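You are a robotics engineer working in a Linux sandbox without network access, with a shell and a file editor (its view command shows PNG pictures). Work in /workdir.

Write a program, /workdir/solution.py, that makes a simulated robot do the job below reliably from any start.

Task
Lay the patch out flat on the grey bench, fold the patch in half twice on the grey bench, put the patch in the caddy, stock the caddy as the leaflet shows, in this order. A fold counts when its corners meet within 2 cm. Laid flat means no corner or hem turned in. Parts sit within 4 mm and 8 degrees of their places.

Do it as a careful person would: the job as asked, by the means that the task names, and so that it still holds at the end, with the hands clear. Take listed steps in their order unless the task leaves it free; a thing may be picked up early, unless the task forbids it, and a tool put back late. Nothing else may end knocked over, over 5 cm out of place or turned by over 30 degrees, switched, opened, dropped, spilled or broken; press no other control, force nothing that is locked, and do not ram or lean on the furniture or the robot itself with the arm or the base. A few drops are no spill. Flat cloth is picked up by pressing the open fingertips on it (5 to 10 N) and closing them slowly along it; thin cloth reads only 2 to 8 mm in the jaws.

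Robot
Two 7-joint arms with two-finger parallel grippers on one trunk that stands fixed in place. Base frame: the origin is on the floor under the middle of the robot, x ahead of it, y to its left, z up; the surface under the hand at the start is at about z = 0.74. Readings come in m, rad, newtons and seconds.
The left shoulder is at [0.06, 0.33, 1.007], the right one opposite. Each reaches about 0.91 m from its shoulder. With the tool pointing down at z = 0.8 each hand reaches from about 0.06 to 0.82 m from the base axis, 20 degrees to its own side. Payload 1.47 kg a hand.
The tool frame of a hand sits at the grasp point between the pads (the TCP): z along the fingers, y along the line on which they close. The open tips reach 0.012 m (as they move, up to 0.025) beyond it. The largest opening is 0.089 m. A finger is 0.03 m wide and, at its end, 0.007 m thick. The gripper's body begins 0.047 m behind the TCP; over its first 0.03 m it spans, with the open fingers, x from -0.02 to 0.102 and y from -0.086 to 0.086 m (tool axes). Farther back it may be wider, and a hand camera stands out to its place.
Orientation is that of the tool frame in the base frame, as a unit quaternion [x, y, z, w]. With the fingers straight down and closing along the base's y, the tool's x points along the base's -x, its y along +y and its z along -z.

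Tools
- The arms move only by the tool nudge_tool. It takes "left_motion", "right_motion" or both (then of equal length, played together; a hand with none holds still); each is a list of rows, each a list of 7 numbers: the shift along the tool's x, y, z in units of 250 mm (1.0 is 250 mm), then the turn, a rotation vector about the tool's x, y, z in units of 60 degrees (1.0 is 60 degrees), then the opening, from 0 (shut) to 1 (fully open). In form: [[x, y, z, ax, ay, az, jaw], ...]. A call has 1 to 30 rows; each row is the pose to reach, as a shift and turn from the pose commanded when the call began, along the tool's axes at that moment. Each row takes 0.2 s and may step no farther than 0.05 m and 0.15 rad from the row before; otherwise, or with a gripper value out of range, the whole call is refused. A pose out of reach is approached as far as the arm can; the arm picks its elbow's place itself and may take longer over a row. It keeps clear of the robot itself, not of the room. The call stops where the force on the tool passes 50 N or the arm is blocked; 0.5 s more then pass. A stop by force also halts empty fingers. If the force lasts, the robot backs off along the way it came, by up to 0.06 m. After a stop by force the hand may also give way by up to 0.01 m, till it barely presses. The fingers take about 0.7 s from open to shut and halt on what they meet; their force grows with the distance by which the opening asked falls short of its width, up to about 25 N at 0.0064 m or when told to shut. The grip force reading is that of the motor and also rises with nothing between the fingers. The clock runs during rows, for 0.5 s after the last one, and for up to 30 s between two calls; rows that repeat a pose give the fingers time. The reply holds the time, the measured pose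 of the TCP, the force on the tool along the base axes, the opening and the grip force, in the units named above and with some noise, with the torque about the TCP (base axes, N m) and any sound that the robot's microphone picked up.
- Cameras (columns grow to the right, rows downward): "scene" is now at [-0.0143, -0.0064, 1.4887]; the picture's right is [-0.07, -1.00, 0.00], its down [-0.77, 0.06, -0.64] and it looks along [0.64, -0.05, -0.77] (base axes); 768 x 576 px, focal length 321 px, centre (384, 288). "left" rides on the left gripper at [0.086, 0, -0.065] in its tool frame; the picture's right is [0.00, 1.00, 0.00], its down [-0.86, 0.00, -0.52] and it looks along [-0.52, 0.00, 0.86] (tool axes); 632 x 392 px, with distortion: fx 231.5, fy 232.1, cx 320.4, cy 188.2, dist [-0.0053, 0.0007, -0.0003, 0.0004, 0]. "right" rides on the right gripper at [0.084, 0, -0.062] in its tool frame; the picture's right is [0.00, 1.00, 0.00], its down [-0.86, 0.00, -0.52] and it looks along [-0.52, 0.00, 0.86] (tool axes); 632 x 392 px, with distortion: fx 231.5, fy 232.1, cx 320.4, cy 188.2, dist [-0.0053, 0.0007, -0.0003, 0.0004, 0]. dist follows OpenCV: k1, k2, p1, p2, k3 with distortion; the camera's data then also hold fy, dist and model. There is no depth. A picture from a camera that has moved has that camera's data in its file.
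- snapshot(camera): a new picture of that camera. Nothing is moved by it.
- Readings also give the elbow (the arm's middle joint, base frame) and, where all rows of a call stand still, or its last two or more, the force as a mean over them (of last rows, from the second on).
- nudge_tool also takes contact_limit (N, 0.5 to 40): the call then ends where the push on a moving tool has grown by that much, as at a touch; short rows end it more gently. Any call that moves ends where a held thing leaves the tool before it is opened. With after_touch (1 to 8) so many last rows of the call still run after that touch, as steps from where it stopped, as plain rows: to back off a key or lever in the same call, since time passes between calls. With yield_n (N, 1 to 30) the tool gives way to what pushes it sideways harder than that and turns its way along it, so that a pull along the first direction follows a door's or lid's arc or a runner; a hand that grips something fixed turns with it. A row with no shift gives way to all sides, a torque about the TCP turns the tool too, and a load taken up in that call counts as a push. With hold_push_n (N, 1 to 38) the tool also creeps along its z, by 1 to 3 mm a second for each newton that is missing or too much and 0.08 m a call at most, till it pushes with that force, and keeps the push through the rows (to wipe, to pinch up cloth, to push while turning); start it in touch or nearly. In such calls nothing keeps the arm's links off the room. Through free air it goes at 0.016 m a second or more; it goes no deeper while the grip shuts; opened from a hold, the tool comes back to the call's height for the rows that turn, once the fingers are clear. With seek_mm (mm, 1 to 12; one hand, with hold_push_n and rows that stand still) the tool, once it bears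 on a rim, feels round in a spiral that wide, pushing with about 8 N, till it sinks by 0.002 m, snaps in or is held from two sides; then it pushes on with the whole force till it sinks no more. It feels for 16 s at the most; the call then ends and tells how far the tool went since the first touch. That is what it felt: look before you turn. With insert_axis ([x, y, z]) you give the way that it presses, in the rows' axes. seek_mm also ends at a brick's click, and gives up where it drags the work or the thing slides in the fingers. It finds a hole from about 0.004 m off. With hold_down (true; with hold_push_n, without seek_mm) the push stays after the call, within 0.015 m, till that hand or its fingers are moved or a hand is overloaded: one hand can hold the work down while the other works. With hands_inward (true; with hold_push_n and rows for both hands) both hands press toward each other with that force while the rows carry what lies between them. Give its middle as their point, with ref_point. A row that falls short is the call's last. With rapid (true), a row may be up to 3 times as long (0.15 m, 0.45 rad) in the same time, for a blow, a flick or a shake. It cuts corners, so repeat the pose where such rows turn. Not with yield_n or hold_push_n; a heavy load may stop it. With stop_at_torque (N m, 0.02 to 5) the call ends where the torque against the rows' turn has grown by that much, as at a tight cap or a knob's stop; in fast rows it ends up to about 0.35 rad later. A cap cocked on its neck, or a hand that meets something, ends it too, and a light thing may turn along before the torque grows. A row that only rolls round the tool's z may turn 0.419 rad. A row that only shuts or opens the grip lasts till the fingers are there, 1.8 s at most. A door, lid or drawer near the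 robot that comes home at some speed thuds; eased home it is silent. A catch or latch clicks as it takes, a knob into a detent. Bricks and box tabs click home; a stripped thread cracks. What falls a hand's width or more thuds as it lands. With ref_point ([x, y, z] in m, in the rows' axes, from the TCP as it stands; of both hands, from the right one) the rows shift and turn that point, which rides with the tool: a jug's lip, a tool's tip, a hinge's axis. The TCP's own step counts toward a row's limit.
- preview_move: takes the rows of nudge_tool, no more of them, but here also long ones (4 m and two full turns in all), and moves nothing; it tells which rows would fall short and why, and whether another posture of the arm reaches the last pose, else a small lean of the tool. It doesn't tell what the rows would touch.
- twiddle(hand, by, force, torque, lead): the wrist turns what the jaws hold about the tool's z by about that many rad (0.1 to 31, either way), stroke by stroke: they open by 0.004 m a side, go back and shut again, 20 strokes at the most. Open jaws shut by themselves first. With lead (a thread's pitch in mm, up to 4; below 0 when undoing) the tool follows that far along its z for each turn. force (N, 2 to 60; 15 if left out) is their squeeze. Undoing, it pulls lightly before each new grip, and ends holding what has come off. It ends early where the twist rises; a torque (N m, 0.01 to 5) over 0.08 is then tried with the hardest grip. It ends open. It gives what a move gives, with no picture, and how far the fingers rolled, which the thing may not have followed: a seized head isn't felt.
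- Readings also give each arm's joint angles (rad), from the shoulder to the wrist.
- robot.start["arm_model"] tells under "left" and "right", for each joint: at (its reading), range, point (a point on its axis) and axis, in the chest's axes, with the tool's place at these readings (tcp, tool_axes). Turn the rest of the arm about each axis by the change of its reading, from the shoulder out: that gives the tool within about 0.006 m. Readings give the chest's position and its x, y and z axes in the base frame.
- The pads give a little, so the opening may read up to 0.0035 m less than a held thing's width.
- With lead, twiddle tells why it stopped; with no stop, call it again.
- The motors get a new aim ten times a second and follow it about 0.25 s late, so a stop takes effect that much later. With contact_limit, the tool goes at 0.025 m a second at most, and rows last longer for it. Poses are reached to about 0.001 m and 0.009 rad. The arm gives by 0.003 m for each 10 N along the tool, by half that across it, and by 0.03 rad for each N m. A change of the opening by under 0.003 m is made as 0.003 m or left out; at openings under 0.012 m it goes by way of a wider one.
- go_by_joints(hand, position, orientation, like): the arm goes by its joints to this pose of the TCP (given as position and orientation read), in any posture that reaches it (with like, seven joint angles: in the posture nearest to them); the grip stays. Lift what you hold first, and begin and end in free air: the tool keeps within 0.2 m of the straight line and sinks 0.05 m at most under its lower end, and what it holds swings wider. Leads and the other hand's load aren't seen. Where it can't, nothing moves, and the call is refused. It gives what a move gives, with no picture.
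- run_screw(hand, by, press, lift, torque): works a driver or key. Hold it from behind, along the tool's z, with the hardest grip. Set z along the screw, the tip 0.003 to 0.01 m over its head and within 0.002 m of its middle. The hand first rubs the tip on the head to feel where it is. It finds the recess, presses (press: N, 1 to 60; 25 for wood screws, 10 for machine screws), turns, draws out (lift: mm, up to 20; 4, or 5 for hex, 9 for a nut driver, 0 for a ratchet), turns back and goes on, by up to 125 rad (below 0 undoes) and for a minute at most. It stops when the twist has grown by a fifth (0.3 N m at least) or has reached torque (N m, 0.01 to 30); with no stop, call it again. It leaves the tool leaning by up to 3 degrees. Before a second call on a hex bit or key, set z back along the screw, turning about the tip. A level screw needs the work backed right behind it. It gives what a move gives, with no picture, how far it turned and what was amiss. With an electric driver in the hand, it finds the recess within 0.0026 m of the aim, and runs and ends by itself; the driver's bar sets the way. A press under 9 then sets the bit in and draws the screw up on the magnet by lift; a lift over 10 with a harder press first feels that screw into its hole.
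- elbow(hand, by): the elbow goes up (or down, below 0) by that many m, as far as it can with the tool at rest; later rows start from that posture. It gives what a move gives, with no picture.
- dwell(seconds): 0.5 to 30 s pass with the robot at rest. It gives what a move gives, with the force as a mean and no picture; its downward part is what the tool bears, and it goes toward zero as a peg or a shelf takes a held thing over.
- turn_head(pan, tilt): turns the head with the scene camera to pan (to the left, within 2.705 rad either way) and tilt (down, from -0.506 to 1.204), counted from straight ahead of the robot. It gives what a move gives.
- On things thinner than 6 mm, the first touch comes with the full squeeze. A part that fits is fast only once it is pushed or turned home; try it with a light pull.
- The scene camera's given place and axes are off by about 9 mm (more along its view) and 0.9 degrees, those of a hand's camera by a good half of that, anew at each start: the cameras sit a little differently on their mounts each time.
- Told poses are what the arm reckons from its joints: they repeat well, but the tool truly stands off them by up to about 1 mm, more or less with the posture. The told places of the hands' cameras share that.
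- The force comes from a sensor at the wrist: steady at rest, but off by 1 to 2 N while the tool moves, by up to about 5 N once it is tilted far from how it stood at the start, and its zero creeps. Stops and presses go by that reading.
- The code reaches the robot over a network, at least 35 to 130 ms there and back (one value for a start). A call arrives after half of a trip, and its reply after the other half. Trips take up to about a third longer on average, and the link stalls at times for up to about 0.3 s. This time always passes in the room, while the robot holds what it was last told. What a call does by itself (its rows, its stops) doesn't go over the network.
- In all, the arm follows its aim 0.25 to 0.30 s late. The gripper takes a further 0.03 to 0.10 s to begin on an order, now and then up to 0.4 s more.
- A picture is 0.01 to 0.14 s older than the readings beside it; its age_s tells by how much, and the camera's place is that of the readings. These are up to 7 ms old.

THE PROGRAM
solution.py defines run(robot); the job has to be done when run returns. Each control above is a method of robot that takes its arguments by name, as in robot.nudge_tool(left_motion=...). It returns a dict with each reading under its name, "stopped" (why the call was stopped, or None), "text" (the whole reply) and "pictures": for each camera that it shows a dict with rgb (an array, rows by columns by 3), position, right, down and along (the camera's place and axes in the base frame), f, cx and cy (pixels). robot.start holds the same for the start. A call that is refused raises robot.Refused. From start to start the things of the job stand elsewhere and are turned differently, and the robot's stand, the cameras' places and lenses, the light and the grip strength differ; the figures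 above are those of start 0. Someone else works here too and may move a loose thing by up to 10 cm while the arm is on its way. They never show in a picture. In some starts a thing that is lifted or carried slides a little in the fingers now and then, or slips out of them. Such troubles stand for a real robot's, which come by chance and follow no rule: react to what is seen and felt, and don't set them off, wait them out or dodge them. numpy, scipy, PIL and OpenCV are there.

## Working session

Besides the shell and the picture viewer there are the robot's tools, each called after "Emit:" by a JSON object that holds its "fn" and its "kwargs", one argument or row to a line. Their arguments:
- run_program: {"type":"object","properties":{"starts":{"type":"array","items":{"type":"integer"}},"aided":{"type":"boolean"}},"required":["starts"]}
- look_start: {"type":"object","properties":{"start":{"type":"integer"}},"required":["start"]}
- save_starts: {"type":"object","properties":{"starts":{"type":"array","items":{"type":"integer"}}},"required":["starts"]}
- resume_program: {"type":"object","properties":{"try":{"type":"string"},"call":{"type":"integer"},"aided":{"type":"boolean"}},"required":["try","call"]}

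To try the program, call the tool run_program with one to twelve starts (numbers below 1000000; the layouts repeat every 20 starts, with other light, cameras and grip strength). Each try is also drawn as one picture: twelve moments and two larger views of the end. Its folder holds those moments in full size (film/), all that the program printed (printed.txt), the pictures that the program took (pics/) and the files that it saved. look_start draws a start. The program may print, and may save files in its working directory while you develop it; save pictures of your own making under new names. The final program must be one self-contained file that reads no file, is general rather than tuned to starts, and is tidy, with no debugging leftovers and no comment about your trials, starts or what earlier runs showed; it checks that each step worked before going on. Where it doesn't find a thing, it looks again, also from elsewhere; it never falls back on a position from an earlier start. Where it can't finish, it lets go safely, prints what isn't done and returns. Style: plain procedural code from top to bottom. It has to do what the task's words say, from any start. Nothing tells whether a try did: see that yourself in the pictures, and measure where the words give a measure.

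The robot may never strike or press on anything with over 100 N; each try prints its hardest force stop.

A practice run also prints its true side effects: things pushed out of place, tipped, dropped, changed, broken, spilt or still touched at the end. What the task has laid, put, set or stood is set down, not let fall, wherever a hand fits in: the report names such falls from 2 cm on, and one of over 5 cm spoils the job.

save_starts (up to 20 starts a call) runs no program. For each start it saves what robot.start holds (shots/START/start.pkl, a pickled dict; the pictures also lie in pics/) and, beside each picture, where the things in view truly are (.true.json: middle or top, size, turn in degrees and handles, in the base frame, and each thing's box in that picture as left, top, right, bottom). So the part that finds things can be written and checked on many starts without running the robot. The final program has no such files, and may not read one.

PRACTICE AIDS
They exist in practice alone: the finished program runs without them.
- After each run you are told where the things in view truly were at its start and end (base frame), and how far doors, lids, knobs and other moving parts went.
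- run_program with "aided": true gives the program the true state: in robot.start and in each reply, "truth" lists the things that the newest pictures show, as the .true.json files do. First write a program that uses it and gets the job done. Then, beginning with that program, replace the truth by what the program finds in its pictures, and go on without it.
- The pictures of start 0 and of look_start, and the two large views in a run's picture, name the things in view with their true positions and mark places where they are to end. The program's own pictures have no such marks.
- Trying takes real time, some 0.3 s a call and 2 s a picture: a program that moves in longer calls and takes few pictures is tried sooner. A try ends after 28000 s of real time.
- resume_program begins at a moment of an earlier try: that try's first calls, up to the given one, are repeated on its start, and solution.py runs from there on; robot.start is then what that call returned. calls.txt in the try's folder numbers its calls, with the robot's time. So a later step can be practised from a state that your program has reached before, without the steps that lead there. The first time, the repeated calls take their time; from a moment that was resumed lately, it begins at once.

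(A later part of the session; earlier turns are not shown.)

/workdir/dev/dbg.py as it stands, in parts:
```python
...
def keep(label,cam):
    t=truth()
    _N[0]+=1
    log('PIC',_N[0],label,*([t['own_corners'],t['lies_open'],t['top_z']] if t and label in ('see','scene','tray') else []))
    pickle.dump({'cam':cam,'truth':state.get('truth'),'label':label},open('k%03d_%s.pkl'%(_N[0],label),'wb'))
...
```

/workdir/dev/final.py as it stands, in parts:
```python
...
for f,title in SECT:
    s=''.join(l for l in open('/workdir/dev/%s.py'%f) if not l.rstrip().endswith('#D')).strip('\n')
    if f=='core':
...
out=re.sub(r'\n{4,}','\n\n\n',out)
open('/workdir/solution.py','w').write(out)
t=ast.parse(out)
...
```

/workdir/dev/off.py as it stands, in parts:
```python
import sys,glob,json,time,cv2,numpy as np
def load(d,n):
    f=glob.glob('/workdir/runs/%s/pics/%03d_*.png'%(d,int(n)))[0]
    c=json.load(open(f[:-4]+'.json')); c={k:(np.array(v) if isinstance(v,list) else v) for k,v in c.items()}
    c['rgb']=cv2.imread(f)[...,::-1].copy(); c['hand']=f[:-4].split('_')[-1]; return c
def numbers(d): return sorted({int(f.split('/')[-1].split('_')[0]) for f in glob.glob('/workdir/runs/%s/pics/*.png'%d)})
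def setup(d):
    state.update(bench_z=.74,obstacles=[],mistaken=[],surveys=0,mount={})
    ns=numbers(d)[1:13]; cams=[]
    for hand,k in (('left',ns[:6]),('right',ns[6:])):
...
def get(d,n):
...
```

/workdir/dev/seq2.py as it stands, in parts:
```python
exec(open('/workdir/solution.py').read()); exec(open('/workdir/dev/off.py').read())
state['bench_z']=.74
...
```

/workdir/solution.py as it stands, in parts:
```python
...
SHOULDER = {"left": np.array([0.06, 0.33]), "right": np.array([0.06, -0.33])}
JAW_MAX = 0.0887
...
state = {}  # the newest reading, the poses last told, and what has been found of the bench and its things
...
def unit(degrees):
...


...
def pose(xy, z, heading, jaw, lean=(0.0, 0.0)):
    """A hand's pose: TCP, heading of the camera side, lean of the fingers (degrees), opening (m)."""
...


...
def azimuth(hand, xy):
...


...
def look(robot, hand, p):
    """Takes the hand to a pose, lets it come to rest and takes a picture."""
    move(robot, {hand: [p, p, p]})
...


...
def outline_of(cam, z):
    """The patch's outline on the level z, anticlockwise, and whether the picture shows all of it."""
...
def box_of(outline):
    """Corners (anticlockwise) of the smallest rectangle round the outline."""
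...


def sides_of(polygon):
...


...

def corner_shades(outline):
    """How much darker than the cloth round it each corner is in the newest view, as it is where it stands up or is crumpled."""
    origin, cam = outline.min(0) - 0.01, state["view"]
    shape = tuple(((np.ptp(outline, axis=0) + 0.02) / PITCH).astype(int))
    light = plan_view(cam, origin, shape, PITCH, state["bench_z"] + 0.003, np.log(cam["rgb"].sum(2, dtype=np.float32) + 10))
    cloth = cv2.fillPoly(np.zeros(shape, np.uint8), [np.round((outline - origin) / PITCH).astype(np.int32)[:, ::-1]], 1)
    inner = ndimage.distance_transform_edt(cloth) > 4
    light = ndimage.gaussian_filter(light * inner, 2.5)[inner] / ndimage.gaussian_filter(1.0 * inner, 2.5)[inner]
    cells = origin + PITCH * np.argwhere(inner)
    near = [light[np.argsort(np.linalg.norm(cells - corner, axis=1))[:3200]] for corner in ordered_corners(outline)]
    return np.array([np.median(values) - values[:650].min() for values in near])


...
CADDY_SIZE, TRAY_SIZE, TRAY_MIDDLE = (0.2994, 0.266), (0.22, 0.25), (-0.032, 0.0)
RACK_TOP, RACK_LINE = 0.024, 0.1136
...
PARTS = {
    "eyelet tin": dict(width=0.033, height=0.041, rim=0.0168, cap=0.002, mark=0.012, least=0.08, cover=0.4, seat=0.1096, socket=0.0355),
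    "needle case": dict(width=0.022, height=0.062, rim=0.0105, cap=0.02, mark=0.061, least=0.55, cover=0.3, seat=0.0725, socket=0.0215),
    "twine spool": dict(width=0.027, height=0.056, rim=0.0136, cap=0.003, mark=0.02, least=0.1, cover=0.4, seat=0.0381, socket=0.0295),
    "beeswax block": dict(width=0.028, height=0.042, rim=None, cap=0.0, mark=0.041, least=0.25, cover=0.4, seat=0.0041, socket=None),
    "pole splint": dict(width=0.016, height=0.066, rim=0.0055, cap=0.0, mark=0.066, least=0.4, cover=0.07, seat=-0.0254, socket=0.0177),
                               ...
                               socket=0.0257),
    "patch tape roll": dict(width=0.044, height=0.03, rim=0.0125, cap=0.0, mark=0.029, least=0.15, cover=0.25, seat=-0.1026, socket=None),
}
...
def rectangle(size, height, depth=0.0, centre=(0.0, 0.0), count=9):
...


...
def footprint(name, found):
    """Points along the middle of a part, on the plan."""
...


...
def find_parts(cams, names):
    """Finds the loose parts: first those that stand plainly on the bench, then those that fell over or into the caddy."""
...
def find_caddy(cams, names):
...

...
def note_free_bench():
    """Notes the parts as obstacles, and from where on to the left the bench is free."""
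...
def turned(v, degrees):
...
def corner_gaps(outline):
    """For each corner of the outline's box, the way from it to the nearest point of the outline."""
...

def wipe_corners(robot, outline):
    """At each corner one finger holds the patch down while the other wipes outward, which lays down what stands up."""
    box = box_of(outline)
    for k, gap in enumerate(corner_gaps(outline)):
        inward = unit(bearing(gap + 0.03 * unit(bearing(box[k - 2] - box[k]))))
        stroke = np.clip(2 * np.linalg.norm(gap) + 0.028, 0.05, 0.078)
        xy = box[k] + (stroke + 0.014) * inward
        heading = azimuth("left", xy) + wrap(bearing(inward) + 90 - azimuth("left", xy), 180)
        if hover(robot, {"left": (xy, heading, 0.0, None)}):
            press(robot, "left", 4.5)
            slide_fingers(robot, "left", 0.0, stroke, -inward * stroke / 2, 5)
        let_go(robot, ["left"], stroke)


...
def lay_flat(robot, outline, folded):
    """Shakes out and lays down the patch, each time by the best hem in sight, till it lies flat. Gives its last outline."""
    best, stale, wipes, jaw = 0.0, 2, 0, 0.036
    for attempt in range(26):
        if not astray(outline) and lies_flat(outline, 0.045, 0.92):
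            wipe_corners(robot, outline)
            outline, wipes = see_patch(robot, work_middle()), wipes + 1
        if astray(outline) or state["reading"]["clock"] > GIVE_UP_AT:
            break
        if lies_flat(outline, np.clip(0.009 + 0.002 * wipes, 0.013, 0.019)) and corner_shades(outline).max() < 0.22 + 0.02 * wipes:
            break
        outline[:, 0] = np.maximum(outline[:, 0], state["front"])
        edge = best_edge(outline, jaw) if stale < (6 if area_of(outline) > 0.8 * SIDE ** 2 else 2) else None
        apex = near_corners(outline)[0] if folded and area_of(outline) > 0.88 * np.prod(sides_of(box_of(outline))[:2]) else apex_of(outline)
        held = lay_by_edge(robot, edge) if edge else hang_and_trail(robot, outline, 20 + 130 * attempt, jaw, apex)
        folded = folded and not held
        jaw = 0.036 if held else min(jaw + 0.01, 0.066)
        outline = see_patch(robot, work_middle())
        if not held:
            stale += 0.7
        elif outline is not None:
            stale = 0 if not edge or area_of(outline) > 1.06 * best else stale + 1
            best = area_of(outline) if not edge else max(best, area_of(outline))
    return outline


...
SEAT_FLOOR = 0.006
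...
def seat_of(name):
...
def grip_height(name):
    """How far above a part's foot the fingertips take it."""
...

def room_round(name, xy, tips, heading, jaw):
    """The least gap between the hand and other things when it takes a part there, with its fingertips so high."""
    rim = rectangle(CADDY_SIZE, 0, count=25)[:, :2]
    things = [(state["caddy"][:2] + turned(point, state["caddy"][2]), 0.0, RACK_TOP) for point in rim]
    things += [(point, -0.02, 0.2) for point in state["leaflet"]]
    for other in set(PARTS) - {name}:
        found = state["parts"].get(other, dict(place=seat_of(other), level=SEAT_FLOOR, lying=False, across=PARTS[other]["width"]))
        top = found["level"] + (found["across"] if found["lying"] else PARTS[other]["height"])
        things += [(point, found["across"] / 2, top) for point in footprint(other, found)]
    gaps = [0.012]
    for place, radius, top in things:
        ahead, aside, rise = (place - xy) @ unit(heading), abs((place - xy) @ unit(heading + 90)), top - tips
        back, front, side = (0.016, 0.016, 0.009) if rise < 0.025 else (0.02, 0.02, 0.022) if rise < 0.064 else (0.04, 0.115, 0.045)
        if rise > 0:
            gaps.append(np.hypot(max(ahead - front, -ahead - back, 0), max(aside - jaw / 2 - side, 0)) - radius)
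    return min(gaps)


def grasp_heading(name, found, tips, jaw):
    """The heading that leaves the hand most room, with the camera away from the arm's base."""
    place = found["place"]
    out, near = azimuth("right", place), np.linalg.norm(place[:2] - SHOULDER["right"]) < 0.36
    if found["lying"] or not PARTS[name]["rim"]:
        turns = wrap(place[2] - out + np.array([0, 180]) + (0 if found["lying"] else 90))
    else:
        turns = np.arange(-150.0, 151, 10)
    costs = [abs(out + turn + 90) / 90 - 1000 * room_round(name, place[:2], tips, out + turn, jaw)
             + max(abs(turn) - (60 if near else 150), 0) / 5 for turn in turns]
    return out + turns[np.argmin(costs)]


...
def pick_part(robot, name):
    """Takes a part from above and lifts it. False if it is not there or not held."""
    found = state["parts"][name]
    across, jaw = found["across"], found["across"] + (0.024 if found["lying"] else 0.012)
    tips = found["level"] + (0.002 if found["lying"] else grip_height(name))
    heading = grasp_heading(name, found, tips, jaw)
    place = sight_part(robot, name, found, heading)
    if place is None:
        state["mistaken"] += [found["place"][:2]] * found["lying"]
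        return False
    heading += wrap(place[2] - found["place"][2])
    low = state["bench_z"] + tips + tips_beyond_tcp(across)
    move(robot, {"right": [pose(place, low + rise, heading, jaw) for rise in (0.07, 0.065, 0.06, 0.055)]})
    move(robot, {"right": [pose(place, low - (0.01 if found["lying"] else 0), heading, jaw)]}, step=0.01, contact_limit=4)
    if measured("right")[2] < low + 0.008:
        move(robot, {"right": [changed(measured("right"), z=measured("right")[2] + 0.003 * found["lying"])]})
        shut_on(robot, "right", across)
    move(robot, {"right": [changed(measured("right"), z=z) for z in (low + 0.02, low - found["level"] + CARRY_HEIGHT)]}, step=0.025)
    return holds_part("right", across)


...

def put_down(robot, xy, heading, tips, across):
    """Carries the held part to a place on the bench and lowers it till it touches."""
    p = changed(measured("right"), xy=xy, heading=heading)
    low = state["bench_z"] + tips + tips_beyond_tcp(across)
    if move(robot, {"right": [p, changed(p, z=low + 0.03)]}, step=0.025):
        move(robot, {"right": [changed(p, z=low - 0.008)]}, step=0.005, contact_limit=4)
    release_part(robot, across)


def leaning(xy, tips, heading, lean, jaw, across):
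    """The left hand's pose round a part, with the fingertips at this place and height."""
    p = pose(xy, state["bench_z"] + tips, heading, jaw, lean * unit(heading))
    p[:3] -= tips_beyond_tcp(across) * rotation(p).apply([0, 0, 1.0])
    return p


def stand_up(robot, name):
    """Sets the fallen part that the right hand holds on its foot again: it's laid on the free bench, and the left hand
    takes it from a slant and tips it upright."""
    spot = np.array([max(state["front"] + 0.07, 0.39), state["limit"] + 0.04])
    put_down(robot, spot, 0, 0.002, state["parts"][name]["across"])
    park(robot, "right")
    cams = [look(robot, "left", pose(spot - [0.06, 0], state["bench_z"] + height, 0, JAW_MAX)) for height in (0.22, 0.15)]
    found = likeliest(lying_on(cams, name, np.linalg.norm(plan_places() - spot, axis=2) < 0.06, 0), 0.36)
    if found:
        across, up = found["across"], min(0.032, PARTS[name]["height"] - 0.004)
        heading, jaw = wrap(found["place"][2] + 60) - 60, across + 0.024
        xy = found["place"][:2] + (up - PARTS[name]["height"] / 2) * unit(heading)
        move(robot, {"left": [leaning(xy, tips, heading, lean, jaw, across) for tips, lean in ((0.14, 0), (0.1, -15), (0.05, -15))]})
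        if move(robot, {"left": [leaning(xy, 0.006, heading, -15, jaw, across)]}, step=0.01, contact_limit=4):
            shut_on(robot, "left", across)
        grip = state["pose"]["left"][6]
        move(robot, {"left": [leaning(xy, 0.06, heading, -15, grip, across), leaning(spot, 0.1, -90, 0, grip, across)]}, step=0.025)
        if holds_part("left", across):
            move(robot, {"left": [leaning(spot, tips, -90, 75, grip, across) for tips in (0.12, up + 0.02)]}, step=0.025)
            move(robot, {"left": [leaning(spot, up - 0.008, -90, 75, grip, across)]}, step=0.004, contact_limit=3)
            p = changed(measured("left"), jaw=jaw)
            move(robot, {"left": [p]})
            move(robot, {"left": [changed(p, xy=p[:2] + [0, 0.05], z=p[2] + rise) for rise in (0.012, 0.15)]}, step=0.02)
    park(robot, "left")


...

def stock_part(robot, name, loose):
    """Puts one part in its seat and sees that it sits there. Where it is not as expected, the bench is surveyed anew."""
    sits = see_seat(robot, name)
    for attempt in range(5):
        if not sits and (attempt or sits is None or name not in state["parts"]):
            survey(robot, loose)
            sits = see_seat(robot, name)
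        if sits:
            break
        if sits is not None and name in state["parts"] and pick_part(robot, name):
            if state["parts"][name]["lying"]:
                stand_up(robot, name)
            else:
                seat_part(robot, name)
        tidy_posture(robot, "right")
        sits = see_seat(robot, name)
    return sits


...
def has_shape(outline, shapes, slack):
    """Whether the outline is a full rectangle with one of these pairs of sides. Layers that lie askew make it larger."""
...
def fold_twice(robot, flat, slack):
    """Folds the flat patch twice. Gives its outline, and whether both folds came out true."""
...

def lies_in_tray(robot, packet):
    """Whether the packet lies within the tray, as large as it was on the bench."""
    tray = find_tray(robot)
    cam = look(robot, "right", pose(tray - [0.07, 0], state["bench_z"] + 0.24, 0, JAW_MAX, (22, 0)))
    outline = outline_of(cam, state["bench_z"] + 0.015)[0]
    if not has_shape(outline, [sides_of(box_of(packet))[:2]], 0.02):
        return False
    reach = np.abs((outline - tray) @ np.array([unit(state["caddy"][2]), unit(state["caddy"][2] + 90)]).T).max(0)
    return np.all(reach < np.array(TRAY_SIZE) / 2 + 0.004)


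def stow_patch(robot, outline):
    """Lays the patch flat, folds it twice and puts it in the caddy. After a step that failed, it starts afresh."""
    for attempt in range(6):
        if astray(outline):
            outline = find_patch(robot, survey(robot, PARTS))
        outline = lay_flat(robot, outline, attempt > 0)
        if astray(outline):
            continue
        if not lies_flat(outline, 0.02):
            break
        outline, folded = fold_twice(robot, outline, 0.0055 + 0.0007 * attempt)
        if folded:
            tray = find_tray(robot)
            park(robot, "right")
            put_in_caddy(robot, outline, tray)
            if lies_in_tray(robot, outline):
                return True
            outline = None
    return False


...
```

```bash
cd /workdir; for f in cloth hands stock main; do cp dev/$f.py dev/${f}_056.py; done
python3 - <<'E'
def sub(f,a,b):
    s=open('dev/%s.py'%f).read(); assert s.count(a)==1,(f,a,s.count(a)); open('dev/%s.py'%f,'w').write(s.replace(a,b))
sub('cloth','def corner_shades(outline):','def corner_shades(outline, height=0.003):')
sub('cloth','PITCH, state["bench_z"] + 0.003, np.log','PITCH, state["bench_z"] + height, np.log')
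sub('hands','''def wipe_corners(robot, outline):''','''def corners_lie_down(outline, wipes):
    """Whether no corner stands up. The near left one ends on top of the packet, so it is judged hardest."""
    shades, top_gap = corner_shades(outline), np.linalg.norm(corner_gaps(outline)[np.argmin(box_of(outline) @ unit(-45))])
    return shades.max() < 0.22 + 0.02 * wipes and shades[3] < 0.098 + 0.008 * wipes and top_gap < 0.0105 + 0.001 * wipes


def wipe_corners(robot, outline):''')
sub('hands','and corner_shades(outline).max() < 0.22 + 0.02 * wipes:','and corners_lie_down(outline, wipes):')
sub('main','''def lies_in_tray(robot, packet):
    """Whether the packet lies within the tray, as large as it was on the bench."""''','''def lies_in_tray(robot, packet, slack):
    """Whether the packet lies within the tray, as large as it was on the bench and with its open corners smooth."""''')
sub('main','''    cam = look(robot, "right", pose(tray - [0.07, 0], state["bench_z"] + 0.24, 0, JAW_MAX, (22, 0)))
    keep('tray', cam); gaps(robot, 'tray')  #D
    outline = outline_of(cam, state["bench_z"] + 0.015)[0]
    if not has_shape(outline, [sides_of(box_of(packet))[:2]], 0.02):''','''    state["view"] = look(robot, "right", pose(tray - [0.07, 0], state["bench_z"] + 0.24, 0, JAW_MAX, (22, 0)))
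    keep('tray', state["view"]); gaps(robot, 'tray')  #D
    outline = outline_of(state["view"], state["bench_z"] + 0.015)[0]
    if not has_shape(outline, [sides_of(box_of(packet))[:2]], 0.02) or corner_shades(outline, 0.015)[0] > 29 * slack:''')
sub('main','''        outline, folded = fold_twice(robot, outline, 0.0055 + 0.0007 * attempt)
''','''        slack = 0.0055 + 0.0007 * attempt
        outline, folded = fold_twice(robot, outline, slack)
''')
sub('main','if lies_in_tray(robot, outline):','if lies_in_tray(robot, outline, slack):')
# stocking
sub('stock','''def room_round(name, xy, tips, heading, jaw):
    """The least gap between the hand and other things when it takes a part there, with its fingertips so high."""
    rim = rectangle(CADDY_SIZE, 0, count=25)[:, :2]
    things = [(state["caddy"][:2] + turned(point, state["caddy"][2]), 0.0, RACK_TOP) for point in rim]
    things += [(point, -0.02, 0.2) for point in state["leaflet"]]
    for other in set(PARTS) - {name}:
        found = state["parts"].get(other, dict(place=seat_of(other), level=SEAT_FLOOR, lying=False, across=PARTS[other]["width"]))
        top = found["level"] + (found["across"] if found["lying"] else PARTS[other]["height"])
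        things += [(point, found["across"] / 2, top) for point in footprint(other, found)]
    gaps = [0.012]
    for place, radius, top in things:
''','''def things_round(name):
    """All that stands about a part, as upright pegs: what it is, place, radius and height."""
    rim = rectangle(CADDY_SIZE, 0, count=25)[:, :2]
    things = [("caddy", state["caddy"][:2] + turned(point, state["caddy"][2]), 0.0, RACK_TOP) for point in rim]
    things += [("leaflet", point, -0.02, 0.2) for point in state["leaflet"]]
    for other in set(PARTS) - {name}:
        found = state["parts"].get(other, dict(place=seat_of(other), level=SEAT_FLOOR, lying=False, across=PARTS[other]["width"]))
        top = found["level"] + (found["across"] if found["lying"] else PARTS[other]["height"])
        things += [(other, point, found["across"] / 2, top) for point in footprint(other, found)]
    return things


def room_round(name, tips, heading, jaw):
    """The least gap between the hand and another thing when it takes a part with its fingertips so high, and that thing."""
    xy, gaps = state["parts"][name]["place"][:2], [(0.012, "nothing")]
    for other, place, radius, top in things_round(name):
''')
sub('stock','''gaps.append(np.hypot(max(ahead - front, -ahead - back, 0), max(aside - jaw / 2 - side, 0)) - radius)''','''gaps.append((np.hypot(max(ahead - front, -ahead - back, 0), max(aside - jaw / 2 - side, 0)) - radius, other))''')
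sub('stock','''def grasp_heading(name, found, tips, jaw):
    """The heading that leaves the hand most room, with the camera away from the arm's base."""
    place = found["place"]
''','''def grasp_of(name):
    """The fingertips' height, the heading and the opening with which a part is taken. The heading leaves the hand
    most room, with the camera away from the arm's base."""
    found = state["parts"][name]
    place, jaw = found["place"], found["across"] + (0.018 if found["lying"] else 0.012)
    tips = found["level"] + (0.002 if found["lying"] else grip_height(name))
''')
sub('stock','room_round(name, place[:2], tips, out + turn, jaw)','room_round(name, tips, out + turn, jaw)[0]')
sub('stock','    return out + turns[np.argmin(costs)]','    return tips, out + turns[np.argmin(costs)], jaw')
sub('stock','''    across, jaw = found["across"], found["across"] + (0.024 if found["lying"] else 0.012)
    tips = found["level"] + (0.002 if found["lying"] else grip_height(name))
    heading = grasp_heading(name, found, tips, jaw)
    place = sight_part''','''    tips, heading, jaw = grasp_of(name)
    across, place = found["across"], sight_part''')
sub('stock','''def leaning(''','''def standing_spot():
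    return np.array([max(state["front"] + 0.07, 0.39), state["limit"] + 0.04])


def set_aside(robot, name):
    """Carries a standing part to the place within easy reach that lies farthest from all other things."""
    taken = np.array([standing_spot()] + [place for _, place, _, _ in things_round(name)])
    spots = [state["front"] + 0.08, state["limit"] - 0.2] + 0.02 * np.array(list(np.ndindex(12, 16)))
    xy = max(spots, key=lambda xy: min(np.linalg.norm(taken - xy, axis=1).min(), 0.16)
             - max(np.linalg.norm(xy - SHOULDER["right"]) - 0.6, 0))
    log('ASIDE', name, xy)  #D
    if pick_part(robot, name):
        put_down(robot, xy, azimuth("right", xy), grip_height(name), PARTS[name]["width"])


def leaning(''')
sub('stock','''    spot = np.array([max(state["front"] + 0.07, 0.39), state["limit"] + 0.04])
    put_down''','''    spot = standing_spot()
    put_down''')
sub('stock','''def stock_part(robot, name, loose):''','''def handle_part(robot, name):
    """Seats a standing part. A fallen one is stood up; if a neighbour leaves no room for that, this is set aside."""
    parts = state["parts"]
    gap, neighbour = room_round(name, *grasp_of(name))
    if parts[name]["lying"] and gap < 0.002 and neighbour in parts and not parts[neighbour]["lying"]:
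        set_aside(robot, neighbour)
    elif pick_part(robot, name):
        (stand_up if parts[name]["lying"] else seat_part)(robot, name)


def stock_part(robot, name, loose):''')
sub('stock','for attempt in range(5):','for attempt in range(8):')
sub('stock','''        if sits is not None and name in state["parts"] and pick_part(robot, name):
            if state["parts"][name]["lying"]:
                stand_up(robot, name)
            else:
                seat_part(robot, name)
''','''        if sits is not None and name in state["parts"]:
            handle_part(robot, name)
''')
E
python3 dev/final.py
cat > /tmp/t7.py <<'E'
exec(open('/workdir/solution.py').read()); exec(open('/workdir/dev/off.py').read())
for d,first,names in (('056_start246',473,list(PARTS)[1:]),('055_start233',363,list(PARTS)[2:])):
    cams=setup(d); state['parts']=find_parts(cams,PARTS); note_free_bench()
    print(d,'limit',state['limit'],'front',state['front'])
    for n in PARTS: print('  ',n,room_round(n,*grasp_of(n)))
    ns=[n for n in numbers(d) if n>=first][:12]; print(ns)
    cams=[get(d,n) for n in ns]; state['caddy']=find_caddy(cams,names)[0]; state['parts']=find_parts(cams,names)
    for n,f in state['parts'].items(): print('  ',n,f['place'].round(3),f['lying'],room_round(n,*grasp_of(n)))
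    def pick_part(r,n): return True
    def put_down(r,*a): print('put_down',a)
    def stand_up(r,n): print('stand',n)
    def seat_part(r,n): print('seat',n)
    for n in state['parts']: handle_part(None,n)
    set_aside(None,'patch tape roll')
E
python3 /tmp/t7.py
```

```text
dups set()
unused set()
unused local settle_posture {None}
1596 lines; longest 140 []
056_start246 limit 0.13425000000000006 front 0.2208968
   eyelet tin (0.012, 'nothing')
   needle case (0.012, 'nothing')
   twine spool (0.012, 'nothing')
   beeswax block (0.012, 'nothing')
   pole splint (0.012, 'nothing')
   seam sealer bottle (0.012, 'nothing')
   patch tape roll (0.012, 'nothing')
[473, 475, 477, 479, 481, 483, 487, 490, 492, 494, 496, 498]
   beeswax block [ 5.340e-01 -1.300e-02  5.346e+01] False (0.012, 'nothing')
   patch tape roll [0.353 0.079 0.   ] False (0.012, 'nothing')
   seam sealer bottle [ 0.261 -0.079  0.   ] False (0.012, 'nothing')
   twine spool [ 0.421 -0.055  0.   ] False (0.012, 'nothing')
   pole splint [ 0.314 -0.108  0.   ] False (0.012, 'nothing')
   needle case [ 4.0100e-01 -6.0000e-03  2.2179e+02] True (np.float64(-0.006402967469193993), 'twine spool')
seat beeswax block
seat patch tape roll
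seat seam sealer bottle
seat twine spool
seat pole splint
put_down (array([0.4808968, 0.09425  ]), np.float64(45.227325240710044), 0.025, 0.027)
put_down (array([0.3008968, 0.07425  ]), np.float64(59.20884396639909), 0.008, 0.044)
055_start233 limit 0.1597111111111112 front 0.22129680000000002
   eyelet tin (0.012, 'nothing')
   needle case (0.012, 'nothing')
   twine spool (0.012, 'nothing')
   beeswax block (0.012, 'nothing')
   pole splint (0.012, 'nothing')
   seam sealer bottle (0.012, 'nothing')
   patch tape roll (0.012, 'nothing')
[363, 365, 368, 370, 372, 374, 378, 380, 382, 384, 387, 389]
   beeswax block [  0.521   0.    -30.34 ] False (0.012, 'nothing')
   patch tape roll [ 0.272 -0.009  0.   ] False (0.012, 'nothing')
   seam sealer bottle [0.474 0.09  0.   ] False (0.012, 'nothing')
   pole splint [ 0.409 -0.094  0.   ] False (np.float64(-0.0020906357342160235), 'twine spool')
   twine spool [ 0.439 -0.11  97.061] True (np.float64(-0.008), 'pole splint')
seat beeswax block
seat patch tape roll
seat seam sealer bottle
seat pole splint
put_down (array([0.3012968 , 0.11971111]), np.float64(61.783791775730855), 0.025, 0.016)
put_down (array([0.3012968 , 0.03971111]), np.float64(56.868997977100896), 0.008, 0.044)
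```

```bash
cd /workdir; cp solution.py dev/final_057.py; python3 -c "import ast;ast.parse(open('solution.py').read())"; diff dev/final_056.py solution.py | grep '^[<>]' | head -120
```

```text
< def corner_shades(outline):
> def corner_shades(outline, height=0.003):
<     light = plan_view(cam, origin, shape, PITCH, state["bench_z"] + 0.003, np.log(cam["rgb"].sum(2, dtype=np.float32) + 10))
>     light = plan_view(cam, origin, shape, PITCH, state["bench_z"] + height, np.log(cam["rgb"].sum(2, dtype=np.float32) + 10))
> def corners_lie_down(outline, wipes):
>     """Whether no corner stands up. The near left one ends on top of the packet, so it is judged hardest."""
>     shades, top_gap = corner_shades(outline), np.linalg.norm(corner_gaps(outline)[np.argmin(box_of(outline) @ unit(-45))])
>     return shades.max() < 0.22 + 0.02 * wipes and shades[3] < 0.098 + 0.008 * wipes and top_gap < 0.0105 + 0.001 * wipes
> 
> 
<         if lies_flat(outline, np.clip(0.009 + 0.002 * wipes, 0.013, 0.019)) and corner_shades(outline).max() < 0.22 + 0.02 * wipes:
>         if lies_flat(outline, np.clip(0.009 + 0.002 * wipes, 0.013, 0.019)) and corners_lie_down(outline, wipes):
< def room_round(name, xy, tips, heading, jaw):
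<     """The least gap between the hand and other things when it takes a part there, with its fingertips so high."""
> def things_round(name):
>     """All that stands about a part, as upright pegs: what it is, place, radius and height."""
<     things = [(state["caddy"][:2] + turned(point, state["caddy"][2]), 0.0, RACK_TOP) for point in rim]
<     things += [(point, -0.02, 0.2) for point in state["leaflet"]]
>     things = [("caddy", state["caddy"][:2] + turned(point, state["caddy"][2]), 0.0, RACK_TOP) for point in rim]
>     things += [("leaflet", point, -0.02, 0.2) for point in state["leaflet"]]
<         things += [(point, found["across"] / 2, top) for point in footprint(other, found)]
<     gaps = [0.012]
<     for place, radius, top in things:
>         things += [(other, point, found["across"] / 2, top) for point in footprint(other, found)]
>     return things
> 
> 
> def room_round(name, tips, heading, jaw):
>     """The least gap between the hand and another thing when it takes a part with its fingertips so high, and that thing."""
>     xy, gaps = state["parts"][name]["place"][:2], [(0.012, "nothing")]
>     for other, place, radius, top in things_round(name):
<             gaps.append(np.hypot(max(ahead - front, -ahead - back, 0), max(aside - jaw / 2 - side, 0)) - radius)
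>             gaps.append((np.hypot(max(ahead - front, -ahead - back, 0), max(aside - jaw / 2 - side, 0)) - radius, other))
< def grasp_heading(name, found, tips, jaw):
<     """The heading that leaves the hand most room, with the camera away from the arm's base."""
<     place = found["place"]
> def grasp_of(name):
>     """The fingertips' height, the heading and the opening with which a part is taken. The heading leaves the hand
>     most room, with the camera away from the arm's base."""
>     found = state["parts"][name]
>     place, jaw = found["place"], found["across"] + (0.018 if found["lying"] else 0.012)
>     tips = found["level"] + (0.002 if found["lying"] else grip_height(name))
<     costs = [abs(out + turn + 90) / 90 - 1000 * room_round(name, place[:2], tips, out + turn, jaw)
>     costs = [abs(out + turn + 90) / 90 - 1000 * room_round(name, tips, out + turn, jaw)[0]
<     return out + turns[np.argmin(costs)]
>     return tips, out + turns[np.argmin(costs)], jaw
<     across, jaw = found["across"], found["across"] + (0.024 if found["lying"] else 0.012)
<     tips = found["level"] + (0.002 if found["lying"] else grip_height(name))
<     heading = grasp_heading(name, found, tips, jaw)
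<     place = sight_part(robot, name, found, heading)
>     tips, heading, jaw = grasp_of(name)
>     across, place = found["across"], sight_part(robot, name, found, heading)
> def standing_spot():
>     return np.array([max(state["front"] + 0.07, 0.39), state["limit"] + 0.04])
> 
> 
> def set_aside(robot, name):
>     """Carries a standing part to the place within easy reach that lies farthest from all other things."""
>     taken = np.array([standing_spot()] + [place for _, place, _, _ in things_round(name)])
>     spots = [state["front"] + 0.08, state["limit"] - 0.2] + 0.02 * np.array(list(np.ndindex(12, 16)))
>     xy = max(spots, key=lambda xy: min(np.linalg.norm(taken - xy, axis=1).min(), 0.16)
>              - max(np.linalg.norm(xy - SHOULDER["right"]) - 0.6, 0))
>     if pick_part(robot, name):
>         put_down(robot, xy, azimuth("right", xy), grip_height(name), PARTS[name]["width"])
> 
> 
<     spot = np.array([max(state["front"] + 0.07, 0.39), state["limit"] + 0.04])
>     spot = standing_spot()
> def handle_part(robot, name):
>     """Seats a standing part. A fallen one is stood up; if a neighbour leaves no room for that, this is set aside."""
>     parts = state["parts"]
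>     gap, neighbour = room_round(name, *grasp_of(name))
>     if parts[name]["lying"] and gap < 0.002 and neighbour in parts and not parts[neighbour]["lying"]:
>         set_aside(robot, neighbour)
>     elif pick_part(robot, name):
>         (stand_up if parts[name]["lying"] else seat_part)(robot, name)
> 
> 
<     for attempt in range(5):
>     for attempt in range(8):
<         if sits is not None and name in state["parts"] and pick_part(robot, name):
<             if state["parts"][name]["lying"]:
<                 stand_up(robot, name)
<             else:
<                 seat_part(robot, name)
>         if sits is not None and name in state["parts"]:
>             handle_part(robot, name)
< def lies_in_tray(robot, packet):
<     """Whether the packet lies within the tray, as large as it was on the bench."""
> def lies_in_tray(robot, packet, slack):
>     """Whether the packet lies within the tray, as large as it was on the bench and with its open corners smooth."""
<     cam = look(robot, "right", pose(tray - [0.07, 0], state["bench_z"] + 0.24, 0, JAW_MAX, (22, 0)))
<     outline = outline_of(cam, state["bench_z"] + 0.015)[0]
<     if not has_shape(outline, [sides_of(box_of(packet))[:2]], 0.02):
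>     state["view"] = look(robot, "right", pose(tray - [0.07, 0], state["bench_z"] + 0.24, 0, JAW_MAX, (22, 0)))
>     outline = outline_of(state["view"], state["bench_z"] + 0.015)[0]
>     if not has_shape(outline, [sides_of(box_of(packet))[:2]], 0.02) or corner_shades(outline, 0.015)[0] > 29 * slack:
<         outline, folded = fold_twice(robot, outline, 0.0055 + 0.0007 * attempt)
>         slack = 0.0055 + 0.0007 * attempt
>         outline, folded = fold_twice(robot, outline, slack)
<             if lies_in_tray(robot, outline):
>             if lies_in_tray(robot, outline, slack):
```

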